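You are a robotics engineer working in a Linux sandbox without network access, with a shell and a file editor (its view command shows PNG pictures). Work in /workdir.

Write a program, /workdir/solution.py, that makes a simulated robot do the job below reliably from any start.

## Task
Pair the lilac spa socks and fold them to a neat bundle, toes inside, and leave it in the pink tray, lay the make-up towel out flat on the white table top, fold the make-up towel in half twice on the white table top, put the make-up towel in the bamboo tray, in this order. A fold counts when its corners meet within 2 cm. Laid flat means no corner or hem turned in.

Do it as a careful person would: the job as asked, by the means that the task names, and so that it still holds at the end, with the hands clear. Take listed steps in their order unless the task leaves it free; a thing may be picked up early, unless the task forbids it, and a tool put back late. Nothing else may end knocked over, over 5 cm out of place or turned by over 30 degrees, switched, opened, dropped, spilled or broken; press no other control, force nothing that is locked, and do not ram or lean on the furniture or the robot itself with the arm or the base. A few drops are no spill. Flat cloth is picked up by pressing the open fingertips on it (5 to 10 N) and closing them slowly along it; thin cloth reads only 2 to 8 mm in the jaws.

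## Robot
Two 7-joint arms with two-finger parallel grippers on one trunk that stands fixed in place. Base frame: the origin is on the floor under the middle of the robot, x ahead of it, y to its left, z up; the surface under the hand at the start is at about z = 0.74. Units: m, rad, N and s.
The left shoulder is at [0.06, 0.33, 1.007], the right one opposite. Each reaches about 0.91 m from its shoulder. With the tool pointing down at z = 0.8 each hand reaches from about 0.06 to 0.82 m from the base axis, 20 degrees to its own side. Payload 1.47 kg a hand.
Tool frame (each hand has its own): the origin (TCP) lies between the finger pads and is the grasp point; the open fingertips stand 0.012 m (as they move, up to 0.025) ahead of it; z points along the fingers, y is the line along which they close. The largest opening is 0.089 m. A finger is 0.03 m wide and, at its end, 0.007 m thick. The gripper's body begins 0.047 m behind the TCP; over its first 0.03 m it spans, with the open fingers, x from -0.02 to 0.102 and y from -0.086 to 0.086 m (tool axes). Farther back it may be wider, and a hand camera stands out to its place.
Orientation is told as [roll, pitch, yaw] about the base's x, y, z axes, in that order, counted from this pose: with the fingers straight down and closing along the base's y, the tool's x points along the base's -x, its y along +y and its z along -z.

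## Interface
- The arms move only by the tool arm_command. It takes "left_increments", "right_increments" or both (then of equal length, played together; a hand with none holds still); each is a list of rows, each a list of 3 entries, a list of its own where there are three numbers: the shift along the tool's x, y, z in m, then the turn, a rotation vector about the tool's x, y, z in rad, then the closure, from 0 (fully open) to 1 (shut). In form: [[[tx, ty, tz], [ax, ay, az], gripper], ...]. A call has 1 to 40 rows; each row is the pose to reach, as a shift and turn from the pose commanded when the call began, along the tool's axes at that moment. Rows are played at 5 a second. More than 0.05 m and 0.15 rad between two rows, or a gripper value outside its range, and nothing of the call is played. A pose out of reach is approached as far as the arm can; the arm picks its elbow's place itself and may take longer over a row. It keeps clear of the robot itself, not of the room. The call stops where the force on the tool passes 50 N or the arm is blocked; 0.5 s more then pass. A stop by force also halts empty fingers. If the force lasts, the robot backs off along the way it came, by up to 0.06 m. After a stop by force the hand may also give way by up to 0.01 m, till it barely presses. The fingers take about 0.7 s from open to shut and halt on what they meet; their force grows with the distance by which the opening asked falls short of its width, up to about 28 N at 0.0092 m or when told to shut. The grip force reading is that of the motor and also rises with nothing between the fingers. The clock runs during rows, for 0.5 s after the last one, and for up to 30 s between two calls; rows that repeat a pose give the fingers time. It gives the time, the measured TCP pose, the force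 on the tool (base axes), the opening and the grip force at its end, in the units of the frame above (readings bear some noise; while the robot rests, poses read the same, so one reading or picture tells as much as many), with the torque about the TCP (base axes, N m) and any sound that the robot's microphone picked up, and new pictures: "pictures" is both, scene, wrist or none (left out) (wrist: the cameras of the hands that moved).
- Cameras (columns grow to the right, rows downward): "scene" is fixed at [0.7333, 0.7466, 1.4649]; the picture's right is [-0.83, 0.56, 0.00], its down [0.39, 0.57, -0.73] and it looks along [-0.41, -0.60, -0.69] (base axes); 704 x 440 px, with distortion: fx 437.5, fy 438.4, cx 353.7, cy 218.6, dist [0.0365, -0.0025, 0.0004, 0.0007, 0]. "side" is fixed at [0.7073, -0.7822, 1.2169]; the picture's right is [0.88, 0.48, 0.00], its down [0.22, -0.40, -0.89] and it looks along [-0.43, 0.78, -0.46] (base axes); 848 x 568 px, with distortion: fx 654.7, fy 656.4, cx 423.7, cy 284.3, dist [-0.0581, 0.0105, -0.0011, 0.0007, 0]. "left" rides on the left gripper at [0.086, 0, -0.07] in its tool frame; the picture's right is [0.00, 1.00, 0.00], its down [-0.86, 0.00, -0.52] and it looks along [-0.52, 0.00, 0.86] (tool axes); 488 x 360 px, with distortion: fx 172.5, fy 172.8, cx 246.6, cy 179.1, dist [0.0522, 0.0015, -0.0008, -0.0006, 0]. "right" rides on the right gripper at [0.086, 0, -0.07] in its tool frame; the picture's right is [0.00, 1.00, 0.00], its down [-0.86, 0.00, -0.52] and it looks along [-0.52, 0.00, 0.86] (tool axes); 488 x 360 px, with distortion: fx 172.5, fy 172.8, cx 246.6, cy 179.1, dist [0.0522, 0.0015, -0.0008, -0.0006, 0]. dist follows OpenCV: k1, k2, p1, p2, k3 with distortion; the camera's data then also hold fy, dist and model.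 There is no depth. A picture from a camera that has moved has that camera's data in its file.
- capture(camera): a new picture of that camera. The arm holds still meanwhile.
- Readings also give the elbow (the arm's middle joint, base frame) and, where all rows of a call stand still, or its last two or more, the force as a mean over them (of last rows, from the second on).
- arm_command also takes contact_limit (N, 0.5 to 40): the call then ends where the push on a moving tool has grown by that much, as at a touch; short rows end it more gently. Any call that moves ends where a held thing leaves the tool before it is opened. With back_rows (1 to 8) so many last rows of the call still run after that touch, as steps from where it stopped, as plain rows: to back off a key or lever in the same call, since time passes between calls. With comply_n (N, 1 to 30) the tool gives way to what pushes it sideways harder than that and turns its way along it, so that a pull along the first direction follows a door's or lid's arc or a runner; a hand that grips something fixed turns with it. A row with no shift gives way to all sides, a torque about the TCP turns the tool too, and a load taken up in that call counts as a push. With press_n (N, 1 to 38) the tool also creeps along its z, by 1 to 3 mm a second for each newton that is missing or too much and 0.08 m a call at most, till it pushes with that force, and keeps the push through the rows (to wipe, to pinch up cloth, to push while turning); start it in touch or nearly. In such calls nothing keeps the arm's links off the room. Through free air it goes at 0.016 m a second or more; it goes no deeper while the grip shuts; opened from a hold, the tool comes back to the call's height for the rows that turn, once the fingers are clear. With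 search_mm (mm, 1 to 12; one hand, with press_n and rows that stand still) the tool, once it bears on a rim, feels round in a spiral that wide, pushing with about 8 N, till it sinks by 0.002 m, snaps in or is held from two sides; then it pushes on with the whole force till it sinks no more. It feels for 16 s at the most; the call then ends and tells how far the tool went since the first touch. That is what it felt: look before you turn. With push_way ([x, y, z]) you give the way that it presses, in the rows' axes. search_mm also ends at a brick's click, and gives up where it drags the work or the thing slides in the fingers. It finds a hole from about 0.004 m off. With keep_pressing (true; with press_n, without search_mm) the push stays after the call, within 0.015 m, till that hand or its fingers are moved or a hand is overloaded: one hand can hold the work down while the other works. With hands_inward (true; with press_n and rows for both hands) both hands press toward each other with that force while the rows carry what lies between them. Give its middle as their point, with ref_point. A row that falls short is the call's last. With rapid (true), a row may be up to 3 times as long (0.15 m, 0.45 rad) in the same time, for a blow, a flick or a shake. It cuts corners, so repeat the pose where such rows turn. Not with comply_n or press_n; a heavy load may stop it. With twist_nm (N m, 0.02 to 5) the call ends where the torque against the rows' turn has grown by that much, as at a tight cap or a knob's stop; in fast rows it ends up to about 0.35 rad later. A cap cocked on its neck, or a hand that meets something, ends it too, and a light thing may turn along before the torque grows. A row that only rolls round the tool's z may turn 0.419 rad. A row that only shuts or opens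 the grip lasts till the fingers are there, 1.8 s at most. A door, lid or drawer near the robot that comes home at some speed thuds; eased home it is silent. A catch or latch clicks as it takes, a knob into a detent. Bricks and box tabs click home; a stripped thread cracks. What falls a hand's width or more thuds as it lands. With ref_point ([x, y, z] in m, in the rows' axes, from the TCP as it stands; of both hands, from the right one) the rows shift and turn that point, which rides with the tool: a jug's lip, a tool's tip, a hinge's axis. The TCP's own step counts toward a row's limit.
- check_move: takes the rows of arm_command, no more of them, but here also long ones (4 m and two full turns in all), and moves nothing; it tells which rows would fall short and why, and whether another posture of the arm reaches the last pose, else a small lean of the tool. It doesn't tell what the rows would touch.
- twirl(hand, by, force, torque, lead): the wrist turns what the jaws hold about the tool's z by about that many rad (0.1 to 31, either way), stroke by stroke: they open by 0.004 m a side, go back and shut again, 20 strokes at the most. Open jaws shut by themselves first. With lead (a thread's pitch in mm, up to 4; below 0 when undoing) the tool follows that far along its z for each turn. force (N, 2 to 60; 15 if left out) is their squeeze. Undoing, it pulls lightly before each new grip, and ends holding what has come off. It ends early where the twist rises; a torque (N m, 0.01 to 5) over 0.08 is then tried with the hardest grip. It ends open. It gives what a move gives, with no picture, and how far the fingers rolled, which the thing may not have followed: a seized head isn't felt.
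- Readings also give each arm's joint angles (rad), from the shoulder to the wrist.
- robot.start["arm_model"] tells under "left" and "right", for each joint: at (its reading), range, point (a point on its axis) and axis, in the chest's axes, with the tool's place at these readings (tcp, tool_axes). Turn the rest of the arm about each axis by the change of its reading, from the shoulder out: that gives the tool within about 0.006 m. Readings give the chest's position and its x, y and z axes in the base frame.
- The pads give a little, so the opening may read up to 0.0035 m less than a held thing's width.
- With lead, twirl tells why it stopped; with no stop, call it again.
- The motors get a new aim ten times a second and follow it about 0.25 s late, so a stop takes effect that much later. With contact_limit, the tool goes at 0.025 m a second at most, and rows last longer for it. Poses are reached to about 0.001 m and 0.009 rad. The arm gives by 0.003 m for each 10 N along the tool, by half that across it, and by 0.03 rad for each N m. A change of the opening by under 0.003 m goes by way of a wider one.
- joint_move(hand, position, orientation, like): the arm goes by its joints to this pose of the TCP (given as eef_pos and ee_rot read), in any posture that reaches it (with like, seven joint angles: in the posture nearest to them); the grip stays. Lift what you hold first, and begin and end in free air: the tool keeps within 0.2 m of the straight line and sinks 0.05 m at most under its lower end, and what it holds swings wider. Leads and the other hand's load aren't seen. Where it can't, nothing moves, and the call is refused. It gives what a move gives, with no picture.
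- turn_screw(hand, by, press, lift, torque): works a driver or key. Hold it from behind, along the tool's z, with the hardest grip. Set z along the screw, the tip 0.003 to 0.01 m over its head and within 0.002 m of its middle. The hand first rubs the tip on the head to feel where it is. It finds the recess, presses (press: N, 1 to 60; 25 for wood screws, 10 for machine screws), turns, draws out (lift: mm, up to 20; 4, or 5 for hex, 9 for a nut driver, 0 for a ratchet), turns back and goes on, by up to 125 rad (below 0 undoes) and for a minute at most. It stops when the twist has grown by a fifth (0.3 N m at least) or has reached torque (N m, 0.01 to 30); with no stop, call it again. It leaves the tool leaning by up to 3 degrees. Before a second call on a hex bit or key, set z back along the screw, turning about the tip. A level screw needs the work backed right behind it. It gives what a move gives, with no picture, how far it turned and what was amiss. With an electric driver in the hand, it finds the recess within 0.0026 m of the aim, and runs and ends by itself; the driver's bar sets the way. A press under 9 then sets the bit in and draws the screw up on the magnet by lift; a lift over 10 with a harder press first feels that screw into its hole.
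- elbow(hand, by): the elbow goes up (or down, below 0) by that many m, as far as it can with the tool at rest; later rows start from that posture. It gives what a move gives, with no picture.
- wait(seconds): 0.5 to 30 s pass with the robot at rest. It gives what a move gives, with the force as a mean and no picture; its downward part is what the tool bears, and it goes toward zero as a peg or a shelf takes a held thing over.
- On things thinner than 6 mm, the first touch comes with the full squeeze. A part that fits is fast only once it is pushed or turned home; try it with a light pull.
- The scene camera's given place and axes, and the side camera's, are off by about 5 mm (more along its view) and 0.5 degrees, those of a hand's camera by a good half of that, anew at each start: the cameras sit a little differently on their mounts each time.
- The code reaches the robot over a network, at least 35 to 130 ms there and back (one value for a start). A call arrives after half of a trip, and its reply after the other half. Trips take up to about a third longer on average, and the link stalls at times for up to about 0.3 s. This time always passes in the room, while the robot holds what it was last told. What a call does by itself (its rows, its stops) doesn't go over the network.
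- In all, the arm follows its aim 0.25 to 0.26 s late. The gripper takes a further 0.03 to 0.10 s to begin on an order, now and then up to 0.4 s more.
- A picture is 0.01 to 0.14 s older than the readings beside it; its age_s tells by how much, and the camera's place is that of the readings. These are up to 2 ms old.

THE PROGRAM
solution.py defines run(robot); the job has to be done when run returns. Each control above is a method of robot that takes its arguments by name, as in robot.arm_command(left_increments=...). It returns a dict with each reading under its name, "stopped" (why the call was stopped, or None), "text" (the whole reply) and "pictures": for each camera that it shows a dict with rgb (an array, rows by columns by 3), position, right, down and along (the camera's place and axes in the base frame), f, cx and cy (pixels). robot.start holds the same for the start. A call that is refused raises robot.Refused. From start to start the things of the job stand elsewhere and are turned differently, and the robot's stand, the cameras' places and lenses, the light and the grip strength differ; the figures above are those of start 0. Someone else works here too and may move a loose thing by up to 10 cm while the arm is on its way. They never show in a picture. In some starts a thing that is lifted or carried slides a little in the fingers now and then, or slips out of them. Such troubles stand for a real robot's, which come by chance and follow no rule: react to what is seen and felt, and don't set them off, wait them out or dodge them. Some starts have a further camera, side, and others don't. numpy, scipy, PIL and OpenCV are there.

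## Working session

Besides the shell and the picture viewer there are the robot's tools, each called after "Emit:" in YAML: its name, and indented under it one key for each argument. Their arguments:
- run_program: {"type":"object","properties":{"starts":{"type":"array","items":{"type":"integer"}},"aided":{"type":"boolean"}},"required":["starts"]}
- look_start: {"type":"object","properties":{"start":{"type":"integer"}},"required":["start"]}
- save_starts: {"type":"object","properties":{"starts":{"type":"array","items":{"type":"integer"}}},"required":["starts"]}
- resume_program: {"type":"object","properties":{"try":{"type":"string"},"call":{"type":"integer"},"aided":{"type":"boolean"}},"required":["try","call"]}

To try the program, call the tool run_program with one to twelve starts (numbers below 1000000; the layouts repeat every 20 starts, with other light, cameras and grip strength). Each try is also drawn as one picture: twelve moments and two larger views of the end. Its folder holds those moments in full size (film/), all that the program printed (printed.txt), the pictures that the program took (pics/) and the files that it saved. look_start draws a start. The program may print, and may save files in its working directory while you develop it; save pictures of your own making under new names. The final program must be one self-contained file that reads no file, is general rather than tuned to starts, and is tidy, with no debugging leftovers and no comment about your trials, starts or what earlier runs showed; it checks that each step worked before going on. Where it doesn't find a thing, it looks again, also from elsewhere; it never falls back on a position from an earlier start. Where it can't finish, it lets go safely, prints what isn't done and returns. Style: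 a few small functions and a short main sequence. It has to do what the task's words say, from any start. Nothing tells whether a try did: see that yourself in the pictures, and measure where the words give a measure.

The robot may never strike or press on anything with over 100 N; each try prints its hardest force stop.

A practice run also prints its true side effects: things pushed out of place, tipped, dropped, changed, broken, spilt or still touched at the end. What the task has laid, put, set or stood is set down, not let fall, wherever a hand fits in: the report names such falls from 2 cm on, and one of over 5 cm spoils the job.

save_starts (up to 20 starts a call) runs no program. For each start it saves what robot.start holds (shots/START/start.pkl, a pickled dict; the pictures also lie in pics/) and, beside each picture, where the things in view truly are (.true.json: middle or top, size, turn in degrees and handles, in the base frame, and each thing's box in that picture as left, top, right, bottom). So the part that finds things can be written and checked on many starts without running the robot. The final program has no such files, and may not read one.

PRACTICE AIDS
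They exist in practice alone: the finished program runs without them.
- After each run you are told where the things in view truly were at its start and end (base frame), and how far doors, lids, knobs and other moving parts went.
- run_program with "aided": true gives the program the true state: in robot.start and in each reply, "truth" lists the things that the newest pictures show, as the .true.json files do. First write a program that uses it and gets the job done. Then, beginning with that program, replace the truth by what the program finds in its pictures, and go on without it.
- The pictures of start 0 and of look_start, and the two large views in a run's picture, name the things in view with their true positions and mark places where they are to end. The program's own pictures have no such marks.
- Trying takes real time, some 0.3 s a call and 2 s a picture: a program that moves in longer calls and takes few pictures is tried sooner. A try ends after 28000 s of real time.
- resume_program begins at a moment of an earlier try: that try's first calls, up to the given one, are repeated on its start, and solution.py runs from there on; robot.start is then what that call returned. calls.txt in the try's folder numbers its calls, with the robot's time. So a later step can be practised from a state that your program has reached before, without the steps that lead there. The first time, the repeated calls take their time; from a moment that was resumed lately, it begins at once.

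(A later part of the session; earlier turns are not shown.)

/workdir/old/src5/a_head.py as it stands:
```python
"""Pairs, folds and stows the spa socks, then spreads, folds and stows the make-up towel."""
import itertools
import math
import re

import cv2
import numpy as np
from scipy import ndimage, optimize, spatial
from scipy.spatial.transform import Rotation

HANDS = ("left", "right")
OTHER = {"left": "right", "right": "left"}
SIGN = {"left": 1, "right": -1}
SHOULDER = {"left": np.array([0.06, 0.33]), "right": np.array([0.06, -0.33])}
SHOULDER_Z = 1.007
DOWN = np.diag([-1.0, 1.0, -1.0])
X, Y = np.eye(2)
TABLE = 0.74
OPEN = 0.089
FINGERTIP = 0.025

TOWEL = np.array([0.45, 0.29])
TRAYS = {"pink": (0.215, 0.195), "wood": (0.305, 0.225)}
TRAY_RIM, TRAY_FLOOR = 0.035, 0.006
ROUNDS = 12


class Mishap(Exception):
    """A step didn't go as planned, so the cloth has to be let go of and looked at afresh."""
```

```bash
cd /workdir; wc -l src/*; cat src/a_head.py src/b_geo.py src/c_see.py
```

```text
   32 src/a_head.py
   54 src/b_geo.py
  242 src/c_see.py
  117 src/d_sock_see.py
  125 src/e_arms.py
  367 src/f_cloth.py
  176 src/g_socks.py
  133 src/h_towel.py
   10 src/i_main.py
 1256 total
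"""Pairs, folds and stows the spa socks, then spreads, folds and stows the make-up towel."""
import contextlib
import itertools
import math
import re

import cv2
import numpy as np
from scipy import ndimage, optimize, spatial
from scipy.spatial.transform import Rotation

HANDS = ("left", "right")
OTHER = {"left": "right", "right": "left"}
SIGN = {"left": 1, "right": -1}
SHOULDER = {"left": np.array([0.06, 0.33]), "right": np.array([0.06, -0.33])}
SHOULDER_Z = 1.007
DOWN = np.diag([-1.0, 1.0, -1.0])
X, Y = np.eye(2)
TABLE = 0.74
OPEN = 0.089
FINGERTIP = 0.025

TOWEL = np.array([0.45, 0.29])
TRAYS = {"pink": (0.215, 0.195), "wood": (0.305, 0.225)}
TRAY_RIM, TRAY_FLOOR = 0.035, 0.006
ROUNDS = 12


class Mishap(Exception):
    """A step didn't go as planned, so the cloth has to be let go of and looked at afresh."""


# ---------------------------------------------------------------- geometry

def unit(v):
    return np.asarray(v, float) / max(np.linalg.norm(v), 1e-9)


def way(angle):
    return np.array([math.cos(angle), math.sin(angle)])


def heading(v):
    return math.atan2(v[1], v[0])


def across(v):
    """The vector turned a quarter turn to its left."""
    return np.array([-v[1], v[0]])


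def turned(points, angle):
    return np.asarray(points) @ np.array([way(angle), across(way(angle))])


def wrap(angle):
    return (angle + math.pi) % math.tau - math.pi


def gap(a, b):
    return float(np.linalg.norm(np.asarray(a) - b))


def at(point, height):
    """The place that high above a table point."""
    return np.array([point[0], point[1], TABLE + height])


def hand_axes(yaw, lean=(0.0, 0.0)):
    """Tool axes with the fingers down at that yaw, then leant so that they point towards lean (rad)."""
    tip = Rotation.from_rotvec([lean[1], -lean[0], 0.0])
    return (tip * Rotation.from_euler("z", yaw)).as_matrix() @ DOWN


def box(length, width):
    """Corners of a rectangle round the origin, with its length along x."""
    return np.array([(1, 1), (-1, 1), (-1, -1), (1, -1)]) * (length / 2, width / 2)


def rim_points(polygon, step=0.002):
    """Evenly spaced points round a polygon."""
    closed = np.vstack([polygon, polygon[:1]])
    run = np.r_[0, np.cumsum(np.linalg.norm(np.diff(closed, axis=0), axis=1))]
    return np.column_stack([np.interp(np.arange(0, run[-1], step), run, column) for column in closed.T])


# ---------------------------------------------------------------- seeing

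CELL = 0.002
ORIGIN = np.array([0.10, -0.80])
GRID = ORIGIN + CELL * np.dstack(np.mgrid[:470, :850])
# Hue (degrees), its tolerance and the least strength, in log(R/G) and log(B/G) against the white table.
COLOURS = {"sock": (66, 24, 0.14), "towel": (173, 15, 0.2), "pink": (6, 22, 0.12), "wood": (-62, 25, 0.18),
           "any": (0, 181, 0.16)}


def project(pic, points):
    """Pixel columns and rows of base-frame points; far outside the picture for what is behind it."""
    v = points - pic["position"]
    depth = np.maximum(v @ pic["along"], 1e-3)
    x, y = v @ pic["right"] / depth, v @ pic["down"] / depth
    k1, k2, p1, p2, k3 = pic.get("dist", np.zeros(5))
    r2 = np.minimum(x * x + y * y, 4.0)
    gain = 1 + r2 * (k1 + r2 * (k2 + r2 * k3))
    u = pic["f"] * (x * gain + 2 * p1 * x * y + p2 * (r2 + 2 * x * x)) + pic["cx"]
    w = pic.get("fy", pic["f"]) * (y * gain + p1 * (r2 + 2 * y * y) + 2 * p2 * x * y) + pic["cy"]
    return np.float32(np.where(r2 < 4.0, u, -99)), np.float32(w)


def gripper_pixels(rgb):
    """What the hand's own body and black fingers hide in its camera's picture."""
    rgb = cv2.GaussianBlur(rgb, (0, 0), 1.2).astype(int)
    rows = rgb.shape[0]
    black = (rgb.max(2) < 70) & (np.ptp(rgb, axis=2) < 8 + 0.15 * rgb.max(2))
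    black[:int(0.52 * rows)] = False
    black[int(0.885 * rows):] = True
    labels, _ = ndimage.label(ndimage.binary_opening(black, iterations=2))
    return ndimage.binary_dilation(labels == labels[-4, rgb.shape[1] // 2], iterations=4)


class View:
    """A hand camera's picture, read off at a two-dimensional array of places."""

    def __init__(self, pic, places):
        rgb = cv2.GaussianBlur(pic["rgb"].astype("f4"), (0, 0), 0.6)
        clear = ~gripper_pixels(pic["rgb"])
        chroma = np.log((rgb[..., [0, 2]] + 4) / (rgb[..., [1]] + 4))
        white = clear & (rgb.min(2) > 60) & (rgb.max(2) < 250) & (np.abs(chroma - [0.06, -0.06]).max(2) < 0.14)
        chroma -= np.median(chroma[white], 0) if white.sum() > 200 else [0.06, -0.06]
        layers = np.dstack([chroma, rgb.mean(2), clear]).astype("f4")
        red, blue, self.light, clear = cv2.split(cv2.remap(layers, *project(pic, places), cv2.INTER_LINEAR))
        self.seen = clear > 0.99
        self.hue, self.strength = np.degrees(np.arctan2(blue, red)), np.hypot(red, blue)

    def shows(self, colour):
        hue, tolerance, strength = COLOURS[colour]
        return self.seen & (np.abs((self.hue - hue + 180) % 360 - 180) < tolerance) & (self.strength > strength)


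class Table:
    """Pictures laid onto level planes over the table, as maps of square cells."""

    def __init__(self, pics, heights=(0.004,)):
        self.views = [View(pic, np.dstack([GRID, np.full(GRID.shape[:2], TABLE + height)]))
                      for pic in pics for height in heights]
        self.seen = np.any([view.seen for view in self.views], 0)

    def mask(self, colour):
        """Where all views that show the place agree on that colour."""
        agreed = np.all([view.shows(colour) | ~view.seen for view in self.views], 0)
        return ndimage.binary_opening(agreed & self.seen, np.ones((2, 2)))

    def cloth(self, colour, tray=False):
        """The parts of the table, short of the wall, or of a tray that cloth of this colour covers."""
        parts = blobs(self.mask(colour) & ((GRID[..., 0] < 0.9) | tray), 0.002)
        return ndimage.binary_fill_holes(np.any(parts, 0)) if parts else np.zeros_like(self.seen)

    def taken(self, but):
        """Where the table isn't bare, apart from the cloth that is about to be moved."""
        dark = np.any([view.seen & (view.light < 0.45 * np.median(view.light[view.seen])) for view in self.views], 0)
        things = (self.mask("any") & (clearance(but) > 0.006)) | (dark & (clearance(but) > 0.03))
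        return ndimage.binary_opening(things, iterations=3) | ~self.seen

    def line_contrast(self, points, normals):
        """How strongly a thin shadow, as under the edge of an upper layer, follows these points."""
        contrasts = []
        for view in self.views:
            shade = np.log(view.light + 1)
            ridges = np.maximum(cv2.GaussianBlur(shade, (0, 0), 2.5) - shade, 0)
            seen = sample(clearance(~view.seen), points) > 0.02
            across_line = [sample(ridges, points + offset * normals) for offset in np.arange(-0.012, 0.013, 0.002)]
            contrasts += [np.median(np.max(across_line, 0)[seen])] if seen.sum() > 10 else []
        return np.mean(contrasts) if contrasts else 0.0


def cells(points):
    """Map rows and columns of table points."""
    return (np.asarray(points)[..., :2] - ORIGIN) / CELL


def sample(image, points):
    """Values of a map at table points."""
    return ndimage.map_coordinates(image.astype("f4"), cells(np.atleast_2d(points)).T, order=1, mode="nearest")


def paint(*polygons):
    """A map that is true inside the polygons."""
    image = np.zeros(GRID.shape[:2], np.uint8)
    for polygon in polygons:
        cv2.fillPoly(image, [np.round(cells(polygon)[:, ::-1] * 16).astype(np.int32)], 1, shift=4)
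    return image > 0


def area(mask):
    return mask.sum() * CELL ** 2


def clearance(mask):
    """A map of the distance to the nearest true cell."""
    return cv2.distanceTransform((~mask).astype(np.uint8), cv2.DIST_L2, 5) * CELL


def blobs(mask, least):
    """Connected parts of a map with at least that area, the largest first."""
    count, labels, stats, _ = cv2.connectedComponentsWithStats(mask.astype(np.uint8))
    order = 1 + np.argsort(-stats[1:count, cv2.CC_STAT_AREA])
    return [labels == i for i in order if stats[i, cv2.CC_STAT_AREA] * CELL ** 2 >= least]


def outline(mask):
    """Evenly spaced table points round the largest part of a map."""
    contours, _ = cv2.findContours(mask.astype(np.uint8), cv2.RETR_EXTERNAL, cv2.CHAIN_APPROX_NONE)
    points = ORIGIN + CELL * max(contours, key=cv2.contourArea)[:, 0, ::-1]
    return rim_points(ndimage.gaussian_filter1d(points, 1.0, axis=0, mode="wrap"), CELL)


def covering(values, polygon, coarse):
    """For every coarse-th cell, the mean of a map under the polygon when its origin is laid there."""
    small = cv2.blur(values.astype("f4"), (coarse, coarse))[::coarse, ::coarse]
    corners = polygon[:, ::-1] / (coarse * CELL)
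    half = int(np.abs(corners).max()) + 2
    stamp = np.zeros((2 * half + 1, 2 * half + 1), "f4")
    cv2.fillPoly(stamp, [np.round((corners + half) * 16).astype(np.int32)], 1, shift=4)
    return cv2.filter2D(small, -1, stamp / stamp.sum(), borderType=cv2.BORDER_REPLICATE)


def free_spot(taken, polygon, wanted):
    """How well the polygon can keep clear of things near the wanted place (lower is better), and where."""
    points = GRID[::3, ::3]
    cost = covering(cv2.GaussianBlur(taken.astype("f4"), (0, 0), 8), polygon, 3)
    cost += (((points - wanted) * [1.5, 0.5]) ** 2).sum(2)
    return cost.min(), points[np.unravel_index(cost.argmin(), cost.shape)]


class Corner:
    """A corner of an outline: its point, the way into the cloth, its angle and how much of its point is missing."""

    def __init__(self, rim, index):
        sides = [rim.take(index + way_round * np.arange(6, 22), 0, mode="wrap") for way_round in (1, -1)]
        starts = [side.mean(0) for side in sides]
        ways = [unit(side[8:].mean(0) - side[:8].mean(0)) for side in sides]
        steps = np.linalg.lstsq(np.column_stack([ways[0], -ways[1]]), starts[1] - starts[0], rcond=None)[0]
        self.point, self.inward = rim[index], unit(ways[0] + ways[1])
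        self.angle = math.degrees(math.acos(np.clip(ways[0] @ ways[1], -1, 1)))
        self.missing = np.linalg.norm(rim - starts[0] - steps[0] * ways[0], axis=1).min()
        self.flaw = abs(self.angle - 90) / 15 + self.missing / 0.008


def corners(mask):
    """The corners that stand out of the largest part of a map."""
    rim = outline(mask)
    before, after = np.roll(rim, 15, 0) - rim, np.roll(rim, -15, 0) - rim
    cosine = (before * after).sum(1) / np.linalg.norm(before, axis=1) / np.linalg.norm(after, axis=1)
    peaks = np.nonzero((cosine == ndimage.maximum_filter1d(cosine, 25, mode="wrap")) & (cosine > -0.7))[0]
    found = [Corner(rim, index) for index in peaks]
    return [corner for corner in found if sample(mask, corner.point + 0.012 * corner.inward)[0] > 0.5]


class Patch:
    """The smallest rectangle round the largest part of a map; its long axis points to the given side."""

    def __init__(self, mask, side=Y):
        self.rim = outline(mask)
        centre, size, degrees = cv2.minAreaRect(self.rim.astype("f4"))
        self.centre, self.length, self.width = np.array(centre), max(size), min(size)
        self.axis = way(math.radians(degrees + 90 * (size[1] > size[0])))
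        self.axis *= 1 if self.axis @ side >= 0 else -1
        self.filled = area(mask) / (self.length * self.width)

    def farthest(self, outward):
        """The point of the outline that lies farthest that way."""
        return self.rim[np.argmax(self.rim @ outward)]

    def measures(self, length, width, less, more):
        """Whether the cloth fills a rectangle of that size, give or take so much."""
        excess = np.array([self.length - length, self.width - width])
        return self.filled > 0.86 and np.all(excess > -less) and np.all(excess < more)


def edge_of(mask, middle, outward, width=0.03):
    """Where the cloth ends on a strip that runs outward from a point within it."""
    offsets = GRID[mask] - middle
    along = (offsets @ outward)[np.abs(offsets @ across(outward)) < width / 2]
    if not len(along):
        raise Mishap("the cloth isn't where it was expected")
    return middle + (along.max() + CELL / 2) * outward


def limb_end(mask, outward):
    """The middle of the end of a strip that points about that way, and the way in which it truly points."""
    points = GRID[mask]
    back = (points @ outward).max() - points @ outward
    near, far = (points[np.abs(back - distance) < 0.012].mean(0) for distance in (0.04, 0.1))
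    return edge_of(mask, near, unit(near - far)), unit(near - far)


def find_tray(pic, colour, last=None):
    """Middle and long axis of the tray of that colour in a picture, or None. Those of the last sighting stand unless
    the picture shows them to be wrong."""
    table = Table([pic], (TRAY_RIM - 0.003, 0.012))
    mask = table.mask(colour)
    hidden = np.any([view.shows("sock") | view.shows("towel") | ~view.seen for view in table.views], 0)
    hidden = ndimage.binary_dilation(hidden, iterations=3)
    in_line = (mask & ~hidden).sum(0) * CELL > 0.42
    if in_line.any():
        hidden[:, max(in_line.argmax() - 8, 0):] = True     # the wooden table next door
    evidence = np.where(hidden, 0.0, 2.0 * mask - 1)
    length, width = TRAYS[colour]
    if last:
        bare = (evidence < 0) & paint(last[0] + turned(box(length - 0.02, width - 0.02), heading(last[1])))
        dbg("BARE", round(area(bare), 4))
        if area(bare) < 0.003:
            return last

    def best_at(angle, coarse):
        inside, around = (covering(evidence, turned(box(length + rim, width + rim), angle), coarse)
                          * (length + rim) * (width + rim) for rim in (0, 0.04))
        score = (2 * inside - around) / (length * width)
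        index = np.unravel_index(score.argmax(), score.shape)
        return score[index], angle, GRID[::coarse, ::coarse][index]

    def best_of(angles, coarse):
        return max((best_at(angle, coarse) for angle in angles), key=lambda fit: fit[0])

    rough = best_of(np.radians(np.arange(0, 180, 6)), 4)[1]
    score, angle, centre = best_of(rough + np.radians(np.arange(-4.5, 5, 1.5)), 2)
    dbg("TRAY", colour, round(float(score), 2), centre.round(3), round(math.degrees(angle)))
    return (centre, way(angle)) if score > 0.3 and not (last and gap(centre, last[0]) > 0.13) else last
```

```bash
cd /workdir; cat src/e_arms.py
```

```text
# ---------------------------------------------------------------- moving

class Pose:
    """Where a hand is to be: the place of its shut fingertips, its yaw (counted on without wrapping), its lean and
    its opening. None keeps what it has."""

    def __init__(self, place=None, yaw=None, lean=None, opening=None):
        self.parts = place, yaw, lean, opening

    def after(self, before):
        """This pose as one vector, filled in from the one before."""
        kept = before[:3], before[3], before[4:6], before[6]
        return np.hstack([old if new is None else new for old, new in zip(kept, self.parts)])


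def in_reach(hand, state):
    """The state with a lean that keeps the wrist bent near the shoulder and the arm long enough far from it."""
    state = state.copy()
    out, lean = unit(state[:2] - SHOULDER[hand]), state[4:6]
    most = (0.1 + 2.5 * (state[2] - TABLE) + 1.5 * max(gap(state[:2], SHOULDER[hand]) - 0.45, 0)
            + 0.6 * abs(lean @ across(out)))
    lean -= max(lean @ out - most, 0) * out
    while lean @ out < 1.1:
        along = hand_axes(0.0, lean)[:, 2]
        wrist = state[:3] - 0.275 * along - 0.076 * unit([*out, 0] - (out @ along[:2]) * along)
        if gap(wrist, [*SHOULDER[hand], SHOULDER_Z]) < 0.637:
            break
        lean += 0.02 * out
    return state


def overreach(hand, point):
    """By how much a table point is too far away for upright fingers."""
    return max(gap(point, SHOULDER[hand]) - 0.69, 0.0)


def middle_yaw(hand, point):
    """The yaw at which the wrist is in the middle of its range over a point."""
    return heading(point[:2] - SHOULDER[hand]) + SIGN[hand] * math.pi


class Arms:
    """The robot's controls in base-frame terms."""

    def __init__(self, robot):
        self.robot, self.reply, self.doubted = robot, robot.start, False
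        self.opening = {hand: self.width(hand) * (self.width(hand) > 0.02) for hand in HANDS}
        self.yaw = {hand: middle_yaw(hand, self.place(hand)) + SIGN[hand] * self.joints(hand)[6] for hand in HANDS}

    def axes(self, hand):
        return Rotation.from_euler("xyz", self.reply[hand + "_ee_rot"]).as_matrix() @ DOWN

    def place(self, hand):
        return self.reply[hand + "_eef_pos"] + FINGERTIP * self.axes(hand)[:, 2]

    def joints(self, hand):
        return self.reply[hand + "_joint angles"]

    def width(self, hand):
        return self.reply[hand + "_width"]

    def holds(self, hand):
        return self.opening[hand] < 0.002 and self.width(hand) > 0.001

    def state(self, hand):
        axes = self.axes(hand)
        lean = unit(axes[:2, 2]) * math.acos(np.clip(-axes[2, 2], -1, 1))
        level = hand_axes(0.0, -lean) @ DOWN @ axes
        self.yaw[hand] += wrap(heading(-level[:2, 0]) - self.yaw[hand])
        return np.hstack([self.place(hand), self.yaw[hand], lean, self.opening[hand]])

    def row(self, hand, state):
        now, then = self.axes(hand), hand_axes(state[3], state[4:6])
        shift = state[:3] - FINGERTIP * then[:, 2] - self.reply[hand + "_eef_pos"]
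        return [(now.T @ shift).tolist(), Rotation.from_matrix(now.T @ then).as_rotvec().tolist(),
                float(np.clip(1 - state[6] / OPEN, 0, 1))]

    def tracks(self, paths, speed):
        """Row by row states along the hands' paths, which are passed in step."""
        tracks = {hand: [self.state(hand)] for hand in paths}
        for poses in zip(*paths.values()):
            ends = {hand: (tracks[hand][-1], in_reach(hand, pose.after(tracks[hand][-1])))
                    for hand, pose in zip(paths, poses)}
            count = max(max(gap(a[:3], b[:3]) / (speed / 5), (abs(b[3] - a[3]) + gap(a[4:6], b[4:6])) / 0.135, 1)
                        for a, b in ends.values())
            for hand, (a, b) in ends.items():
                tracks[hand] += list(np.linspace(a, b, math.ceil(count) + 1)[1:])
        return {hand: np.array(track[1:]) for hand, track in tracks.items()}

    def move(self, paths, speed=0.21, **options):
        """Follows a list of poses for each hand named, to their end or to the touch that was asked for."""
        tracks = self.tracks(paths, speed)
        while all(len(track) for track in tracks.values()):
            count = min(40, *(1 + np.sum(np.cumsum(np.abs(np.diff(track[:, 3:6], axis=0)).sum(1)) < 2.7)
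                              for track in tracks.values()))
            holding = [hand for hand, track in tracks.items() if self.holds(hand) and track[:count, 6].max() < 0.002]
            self.reply = self.robot.arm_command(**options, **{
                hand + "_increments": [self.row(hand, state) for state in track[:count]]
                for hand, track in tracks.items()})
            stop = self.reply["stopped"] or ("out of reach" if "out of reach" in self.reply["text"] else "")
            stop = stop if all(self.holds(hand) for hand in holding) else "the cloth slipped from the fingers"
            if "as was asked" in stop:
                return
            if stop and "left the tool" not in stop:
                self.opening = {hand: self.width(hand) * (self.width(hand) > 0.02) for hand in HANDS}
                raise Mishap(stop)
            count = int(re.search(r"row (\d+)", stop)[1]) if stop else count
            for hand, track in tracks.items():
                self.yaw[hand], self.opening[hand] = track[count - 1, [3, 6]]
            tracks = self.tracks({hand: [Pose(*np.split(state, [3, 4, 6])) for state in track[count:]]
                                  for hand, track in tracks.items()}, 0.24)

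    def unwind(self, hand):
        """Brings an empty arm whose elbow or wrist has swung round back to its usual posture."""
        joints = self.joints(hand)
        if abs(joints[2]) > 0.45 or abs(joints[4]) > 2.4 or joints[5] < 0:
            place = at((0.43, 0.25 * SIGN[hand]), 0.44)
            self.reply = self.robot.joint_move(hand=hand, position=place.tolist(), orientation=[0, 0, math.pi],
                                               like=[0.2, -0.3, 0, 1.8, 0, 1.6, 0.2])
            self.yaw[hand] = SIGN[hand] * math.pi

    def picture(self, camera):
        return self.robot.capture(camera=camera)["pictures"][camera]
```

```bash
cd /workdir; cat src/f_cloth.py
```

```text
# ---------------------------------------------------------------- handling cloth

def survey(arms, y=-0.03):
    """Looks at the table from above with both hands."""
    paths = {hand: [Pose(at((0.43, y + 0.17 * SIGN[hand]), 0.415), SIGN[hand] * math.pi, 0.3 * X, OPEN)]
             for hand in HANDS}
    arms.move(paths)
    for hand in HANDS:
        arms.unwind(hand)
    arms.move(paths)
    return Table([arms.picture(hand) for hand in HANDS])


def find_cloth(arms, colour):
    """The table and the cloth of that colour on it, looked for from up to three places."""
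    for y in (-0.03, 0.22, -0.28):
        table = survey(arms, y)
        mask = table.cloth(colour)
        if mask.any():
            return table, mask
    raise Mishap(f"no {colour} is to be seen")


def parked(hand):
    return Pose(at((0.38, 0.39 * SIGN[hand]), 0.4), SIGN[hand] * math.pi, (0, 0), OPEN)


class Nip:
    """A pinch at the edge of cloth that is at most so thick: one fingertip holds it down at some depth, and the other
    sweeps the edge up to it. The wrist keeps room for the turn that is to follow on the way to the goal, and the
    camera keeps off the crowded side."""

    def __init__(self, hand, edge, inward, depth=0.034, thick=0.001, turn=0.0, goal=None, crowded=(0, 0)):
        self.hand, self.inward, self.depth, self.thick = hand, inward, depth, thick
        self.point, self.opening, self.rise = edge + depth * inward, depth + 0.012, 0.35 * thick
        middles = middle_yaw(hand, edge), middle_yaw(hand, edge if goal is None else goal) - turn
        yaws = [yaw for yaw in heading(inward) + math.pi * np.arange(-3.5, 4) if way(yaw) @ crowded >= 0]
        self.yaw = min(yaws, key=lambda yaw: max(abs(yaw - middle) for middle in middles))
        needed = in_reach(hand, np.r_[at(self.point, 0), 0, 0, 0, 0])[4:6]
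        share = unit(needed) @ across(inward)
        self.tilt = across(inward) * np.linalg.norm(needed) * share / max(share ** 2, 0.25)

    def pose(self, inner, opening):
        """The pose with the inner fingertip at that place and the outer one lower by the cloth's thickness."""
        lean = min(self.rise / (opening + 0.007), 2.2 * self.rise / self.opening, 0.55)
        along = hand_axes(0.0, lean * self.inward + self.tilt)[:, 2]
        closing = np.r_[math.cos(lean) * self.inward, math.sin(lean)]
        place = inner - opening / 2 * closing + 0.013 * (opening / OPEN) ** 2.5 * along
        return Pose(place, self.yaw, lean * self.inward + self.tilt, opening)

    def above(self, height):
        return self.pose(at(self.point, self.thick + height + 0.015 * np.linalg.norm(self.tilt)), self.opening)

    def closing(self, pressed):
        """The poses that shut the fingers, from the place at which they press on the cloth and feel its thickness."""
        inner = at(self.point, 0) + pressed - self.pose(at(self.point, 0), self.opening).parts[0]
        felt = inner[2] - TABLE - 0.015 * np.linalg.norm(self.tilt)
        dbg("THICK", round(felt, 4), self.thick, self.tilt.round(2))
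        self.rise = np.clip(felt - 0.0005, self.rise, self.thick)
        return [self.pose(inner, opening) for opening in [*np.linspace(self.opening, 0, 8), 0]]


class Pleat(Nip):
    """A pinch within flat cloth: both fingertips slide alike, so that the ridge rises right over the point."""

    def __init__(self, hand, point, square, opening, crowded):
        super().__init__(hand, point - (opening / 2 - 0.012) * square, square, opening - 0.012, 0.0, crowded=crowded)

    def pose(self, inner, opening):
        return super().pose(inner - np.r_[(self.opening - opening) / 2 * self.inward, 0], opening)


def press(arms, hands, force=6):
    """Sinks the open fingertips until they bear on what lies under them."""
    for _ in range(6):
        arms.move({hand: [Pose()] * 4 for hand in hands}, press_n=force)
        if all(arms.reply[hand + "_force"][2] > 0.6 * force for hand in hands):
            return
    raise Mishap("the fingers found nothing to press on")


def lift_check(arms, hands):
    arms.move({hand: [Pose(arms.place(hand) + [0, 0, 0.012]), Pose()] for hand in hands})
    if not all(arms.holds(hand) for hand in hands):
        raise Mishap("the fingers caught no cloth")


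def check_unmoved(arms, nips, colour, mask):
    """Compares what the hovering hands see round their pinches with the map that these were planned on. A fresh map
    that shows the same as the one that was doubted last is trusted."""
    if (arms.doubted ^ mask).sum() < 0.06 * mask.sum():
        return
    for nip in nips:
        close = Table([arms.picture(nip.hand)], (0.003 + nip.thick / 2,))
        distance = np.linalg.norm(GRID - nip.point, axis=2)
        differs = (close.mask(colour) ^ mask) & close.seen & (distance < (0.13 if nip.thick else 0.26))
        dbg("UNMOVED", nip.hand, round(float((clearance(~differs) - 0.02 * distance - 0.3 * nip.thick).max()), 4))
        if (clearance(~differs) > 0.008 + 0.02 * distance + 0.3 * nip.thick).sum() > 10:
            arms.doubted = mask
            raise Mishap(f"the {colour} has been moved")


def take(arms, nips, colour, mask):
    """Pinches up the cloth with one hand or both; a hand that is idle gets out of the way."""
    hands = [nip.hand for nip in nips]
    arms.move({**{hand: [parked(hand)] for hand in HANDS if not arms.holds(hand)},
               **{nip.hand: [nip.above(0.11)] for nip in nips}})
    check_unmoved(arms, nips, colour, mask)
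    arms.move({nip.hand: [nip.above(0.007), Pose()] for nip in nips}, 0.15)
    press(arms, hands)
    arms.move({nip.hand: nip.closing(arms.place(nip.hand)) for nip in nips}, press_n=6)
    lift_check(arms, hands)
    shots(arms, hands)


def let_go(arms, away):
    """Opens the hands named and draws each off along its vector, which strokes the edge flat, and then upward."""
    arms.move({hand: [Pose(opening=max(arms.opening[hand], arms.width(hand) + 0.026)), Pose(),
                      Pose(arms.place(hand) + [*shift, 0.01]), Pose(arms.place(hand) + [*shift, 0.12])]
               for hand, shift in away.items()}, 0.13)


def put_down(arms):
    """After a mishap: draws the empty or lower hand back, then sets down on the table whatever is still held."""
    for hand in sorted(HANDS, key=lambda hand: (arms.holds(hand), arms.place(hand)[2])):
        place = arms.place(hand)
        try:
            if arms.holds(hand) and not arms.holds(OTHER[hand]) and place[2] > TABLE + 0.05:
                spot = np.clip(place[:2], (0.42, -0.15), (0.6, 0.08))
                arms.move({hand: [Pose([*spot, place[2]])]})
                arms.move({hand: [Pose(at(spot, 0.07), middle_yaw(hand, spot), (0, 0))]})
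                arms.move({hand: [Pose(at(spot, 0.015))]}, contact_limit=3)
            let_go(arms, {hand: (0.02 if arms.place(hand)[2] < TABLE + 0.1 else 0.12) * SIGN[hand] * Y})
            arms.unwind(hand)
            arms.move({hand: [parked(hand)]})
        except (Mishap, arms.robot.Refused):
            continue


def fold(arms, nips, creases, goals, colour, mask, under):
    """Turns pinched edges over their crease points and lays them at their goals, on cloth that thick."""
    take(arms, nips, colour, mask)
    paths, ways = {}, {}
    for nip, crease, goal in zip(nips, creases, goals):
        reach, onward = gap(nip.point, crease), unit(goal - crease)
        end, yaw = goal - nip.depth * onward, nip.yaw + wrap(heading(onward) - heading(nip.inward))
        ways[nip.hand] = (nip.depth + 0.005) * onward
        paths[nip.hand] = [Pose(at(nip.point + 0.24 * reach * nip.inward, 0.54 * reach)),
                           Pose(at(crease, 0.95 * reach + under / 2), (nip.yaw + yaw) / 2, (0, 0)),
                           Pose(at(end - 0.4 * reach * onward, under + 0.6 * reach), yaw, -0.3 * onward),
                           Pose(at(end - 0.06 * reach * onward, under + 0.2 * reach), yaw, -0.45 * onward),
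                           Pose(at(end, under + 0.008))]
    arms.move({hand: path[:3] for hand, path in paths.items()}, 0.12)
    shots(arms, paths)
    arms.move({hand: path[3:] for hand, path in paths.items()}, 0.1)
    shots(arms, paths)
    let_go(arms, ways)


def drape(arms, ends, trailing, hang, under=0.0, run_up=0.08, lean=0.3):
    """Lays cloth that hangs so far from the hands, by drawing it to their end points while it trails behind."""
    arms.move({hand: [Pose(at(end + (hang + run_up) * trailing, hang + 0.084 - 0.3 * run_up), None, lean * trailing),
                      Pose(), Pose()] for hand, end in ends.items()}, 0.17)
    shots(arms, [])
    arms.move({hand: [Pose(at(end + (hang - 0.03) * trailing, hang - 0.03), None, lean * trailing),
                      Pose(at(end + 0.03 * trailing, under + 0.025), None, 0.67 * lean * trailing),
                      Pose(at(end, under + 0.01))] for hand, end in ends.items()}, 0.14)
    shots(arms, [])


def stretch(arms, y, most):
    """Draws the hands apart until the cloth between them is taut; gives their places for a little slack."""
    arms.move({hand: [Pose([*arms.place(hand)[:1], y + SIGN[hand] * most / 2, arms.place(hand)[2]])]
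               for hand in HANDS}, 0.03, contact_limit=1.8)
    half = gap(arms.place("left"), arms.place("right")) / 2 - 0.006
    dbg("SPAN", 2 * half + 0.012)
    return {hand: SIGN[hand] * half * Y for hand in HANDS}


def pinch_heap(arms, hand, spot, closing):
    """Pinches up cloth of unknown height from above."""
    arms.move({hand: [Pose(at(spot, 0.2), Nip(hand, spot, closing).yaw, (0, 0), 0.06), Pose(at(spot, 0.06))],
               OTHER[hand]: [parked(OTHER[hand]), Pose()]})
    arms.move({hand: [Pose(at(spot, 0.008))]}, contact_limit=5)
    press(arms, [hand])
    arms.move({hand: [Pose(opening=opening) for opening in (0.045, 0.03, 0.015, 0)]}, press_n=6)
    lift_check(arms, [hand])


# ---------------------------------------------------------------- the trays

class Tray:
    """A tray, whose middle and long axis are looked for with the left hand from up to three places."""

    def __init__(self, arms, colour):
        self.colour = colour
        for spot in ((0.48, 0.36), (0.52, 0.5), (0.45, 0.2)):
            arms.move({"left": [Pose(at(spot, 0.4), math.pi / 2, (0.15, 0), OPEN)], "right": [parked("right")]})
            found = find_tray(arms.picture("left"), colour)
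            if found:
                self.centre, self.axis = found
                return
        raise Mishap(f"the {colour} tray isn't to be seen")

    def update(self, pic):
        self.centre, self.axis = find_tray(pic, self.colour, (self.centre, self.axis))

    def footprint(self):
        return paint(self.centre + turned(box(*TRAYS[self.colour]), heading(self.axis)))

    def cloth(self, arms, colour):
        """Looks into the tray; gives the cloth of that colour in and around it."""
        out = unit(self.centre - SHOULDER["left"])
        arms.move({"left": [Pose(at(self.centre - 0.08 * out, 0.3), middle_yaw("left", self.centre), 0.45 * out, OPEN)]})
        pic = arms.picture("left")
        self.update(pic)
        return Table([pic], (TRAY_FLOOR + 0.01,)).cloth(colour, self.footprint())


def half_turn(old, new):
    """The least turn that brings one axis into line with another."""
    return wrap(2 * (heading(new) - heading(old))) / 2


def lay_in_tray(arms, tray, colour, mask, inward, thick, depth):
    """Grips all layers of folded cloth from one side and sets it down in the tray."""
    pack = Patch(mask)
    edge = edge_of(mask, pack.centre, -inward, 0.06)
    turn = min(half_turn(pack.axis, tray.axis) + math.pi * np.array([-1, 0, 1]),
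               key=lambda turn: 0.006 * abs(turn) + overreach("left", tray.centre + turned(edge - pack.centre, turn)))
    nip = Nip("left", edge, inward, depth, thick, turn, tray.centre)
    hang = gap(nip.point, edge_of(mask, pack.centre, inward, 0.06))
    take(arms, [nip], colour, mask)
    height = 0.06 + 1.3 * hang
    arms.move({"left": [Pose(at(nip.point + 0.3 * hang * inward, height), None, 0.3 * inward),
                        Pose(at(tray.centre, height), nip.yaw + turn, (0, 0))]}, 0.13)
    tray.update(arms.picture("left"))
    shots(arms, [])
    turn += half_turn(turned(pack.axis, turn), tray.axis)
    end, inward = tray.centre + turned(nip.point - pack.centre, turn), turned(inward, turn)
    arms.move({"left": [Pose(at(end + (hang - 0.02) * inward, height), nip.yaw + turn, 0.3 * inward),
                        Pose(at(end + (hang - 0.02) * inward, hang + 0.02)),
                        Pose(at(end, TRAY_FLOOR + 0.01 + thick / 2), None, 0.25 * inward)]}, 0.08)
    shots(arms, ["left"])
    arms.move({"left": [Pose(at(end - 0.015 * inward, TRAY_FLOOR + 0.012 + thick / 2), opening=0.04)]})
    let_go(arms, {"left": 0 * inward})


def empty_tray(arms, tray, colour):
    """Brings cloth that lies in the tray or over its rim back to the table."""
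    for _ in range(4):
        mask, inside = tray.cloth(arms, colour), tray.footprint()
        if not (mask & inside).any():
            return
        depth = np.minimum(clearance(~mask), clearance(inside) + clearance(~inside) - 0.04)
        spot = GRID[np.unravel_index(depth.argmax(), depth.shape)]
        dbg("EMPTY", spot)
        with contextlib.suppress(Mishap):
            pinch_heap(arms, "left", spot, across(unit(spot - SHOULDER["left"])))
            arms.move({"left": [Pose(at(spot, 0.38), None, (0, 0))]}, 0.15)
        put_down(arms)


def stow(arms, colour, tray_colour, mask, grip, intact):
    """Puts folded cloth in a tray and tells whether it lies inside, still intact. If not, it is taken out again."""
    tray = Tray(arms, tray_colour)
    try:
        lay_in_tray(arms, tray, colour, mask, *grip)
        mask = tray.cloth(arms, colour)
        dbg("TRAY", tray_colour, "end", tray.centre.round(3), round(area(mask & ~tray.footprint()), 4), mask.any() and [round(float(v), 3) for v in (Patch(mask).length, Patch(mask).width, Patch(mask).filled, area(mask))])
        if mask.any() and area(mask & ~tray.footprint()) < 0.0005 and intact(Patch(mask)):
            return True
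    except Mishap as mishap:
        dbg("MISHAP", mishap)
        put_down(arms)
    empty_tray(arms, tray, colour)
    return False


# ---------------------------------------------------------------- finding the ends of crumpled cloth in the air

HANG = np.array([0.46, -0.03])
HANG_HEIGHT = 0.71


def hanging(hand):
    return Pose(at(HANG, HANG_HEIGHT), middle_yaw(hand, HANG), 1.3 * unit(HANG - SHOULDER[hand]))


def passing(hand, length):
    """A pose halfway up, near enough to the other hand's for cloth of that length."""
    return Pose(at(HANG + min(0.13, 0.4 * length) * SIGN[hand] * Y, 0.41), SIGN[hand] * 3.2,
                0.9 * unit(HANG - SHOULDER[hand]))


def watching(hand, x=0.0, height=0.41):
    """A pose beside the hanging cloth, with the camera below the fingers and looking level."""
    return Pose(at(HANG + (x, 0.2 * SIGN[hand]), height), SIGN[hand] * 1.5 * math.pi, -1.1 * SIGN[hand] * Y, OPEN)


def lowest_tip(pics, colour, depth):
    """The lowest place of the hanging cloth: the bottom of the space that has its colour in all pictures."""
    space = at(HANG, 0) + np.moveaxis(np.mgrid[-0.17:0.15:0.004, -depth:depth:0.004, 0.06:0.68:0.004], 0, -1)
    hull = np.all([View(pic, space.reshape(-1, *space.shape[2:])).shows(colour) for pic in pics], 0)
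    labels, count = ndimage.label(hull.reshape(space.shape[:3]))
    points = space[labels == 1 + np.bincount(labels.ravel())[1:].argmax()] if count else space[:0, 0, 0]
    if len(points) < 60:
        raise Mishap(f"no {colour} hangs from the hand")
    bottom = points[:, 2].min()
    return np.r_[points[points[:, 2] < bottom + 0.02, :2].mean(0), bottom]


def catch_tip(arms, hand, colour):
    """Grips the lowest tip of what hangs from the other hand; gives the length that hangs."""
    forward = np.array([0, -SIGN[hand], 0])
    for _ in range(3):
        arms.move({hand: [watching(hand)]})
        height = lowest_tip([arms.picture(hand)], colour, 0.004)[2] - TABLE
        pics = []
        for x in (-0.13, 0.09):
            arms.move({hand: [watching(hand, x, height + 0.05), Pose(), Pose()]})
            pics.append(arms.picture(hand))
        tip = lowest_tip(pics, colour, 0.15)
        dbg("TIP", tip.round(3), round(TABLE + HANG_HEIGHT - tip[2], 3))
        aim = tip + [0, 0, 0.009] + 0.028 * forward
        arms.move({hand: [Pose(aim - 0.1 * forward, None, 1.25 * forward[:2])]})
        arms.move({hand: [Pose(aim), Pose(), Pose(opening=0)]}, 0.12)
        if arms.holds(hand):
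            return TABLE + HANG_HEIGHT - tip[2]
        arms.move({hand: [Pose(opening=OPEN), Pose(aim - 0.12 * forward)]})
    raise Mishap(f"the hanging {colour} wasn't caught")


def pick_up_heap(arms, mask, taken, in_middle):
    """Hangs crumpled cloth from one hand, gripped near its rim or in its middle; gives that hand."""
    clear = clearance(taken)
    tips = [tip for tip in corners(mask) if sample(clear, tip.point)[0] > 0.05 and tip.point[0] > 0.29]
    if in_middle or not tips:
        depth = clearance(~mask) * (GRID[..., 0] > 0.27)
        spot, inward = GRID[np.unravel_index(depth.argmax(), depth.shape)], across(Patch(mask).axis)
    else:
        tip = min(tips, key=lambda tip: tip.angle)
        spot, inward = tip.point + 0.03 * tip.inward, tip.inward
    hand = "left" if spot[1] > 0 else "right"
    pinch_heap(arms, hand, spot, inward)
    arms.move({hand: [Pose(at(spot + 0.2 * (HANG - spot), 0.3)), hanging(hand)],
               OTHER[hand]: [Pose(), watching(OTHER[hand])]})
    return hand


def hold_by_ends(arms, upper, colour, full_length, y):
    """Passes hanging cloth from hand to hand by its lowest tip until the hands hold its two farthest ends."""
    length = catch_tip(arms, OTHER[upper], colour)
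    for _ in range(3):
        arms.move({hand: [passing(hand, length)] for hand in HANDS})
        arms.move({upper: [Pose(opening=OPEN), Pose(at(HANG + 0.23 * SIGN[upper] * Y, 0.41))]})
        arms.move({OTHER[upper]: [hanging(OTHER[upper])], upper: [watching(upper)]})
        length, upper = catch_tip(arms, upper, colour), OTHER[upper]
        if length > full_length - 0.035:
            break
    lower = OTHER[upper]
    arms.move({upper: [passing(upper, length)], lower: [Pose(at(HANG + 0.14 * SIGN[lower] * Y, 0.33))]})
    arms.move({hand: [Pose(at((0.5, y + SIGN[hand] * (length / 2 - 0.035)), 0.38), SIGN[hand] * 1.5 * math.pi,
                           -0.3 * SIGN[hand] * Y)] for hand in HANDS})
    return stretch(arms, y, length + 0.06)
```

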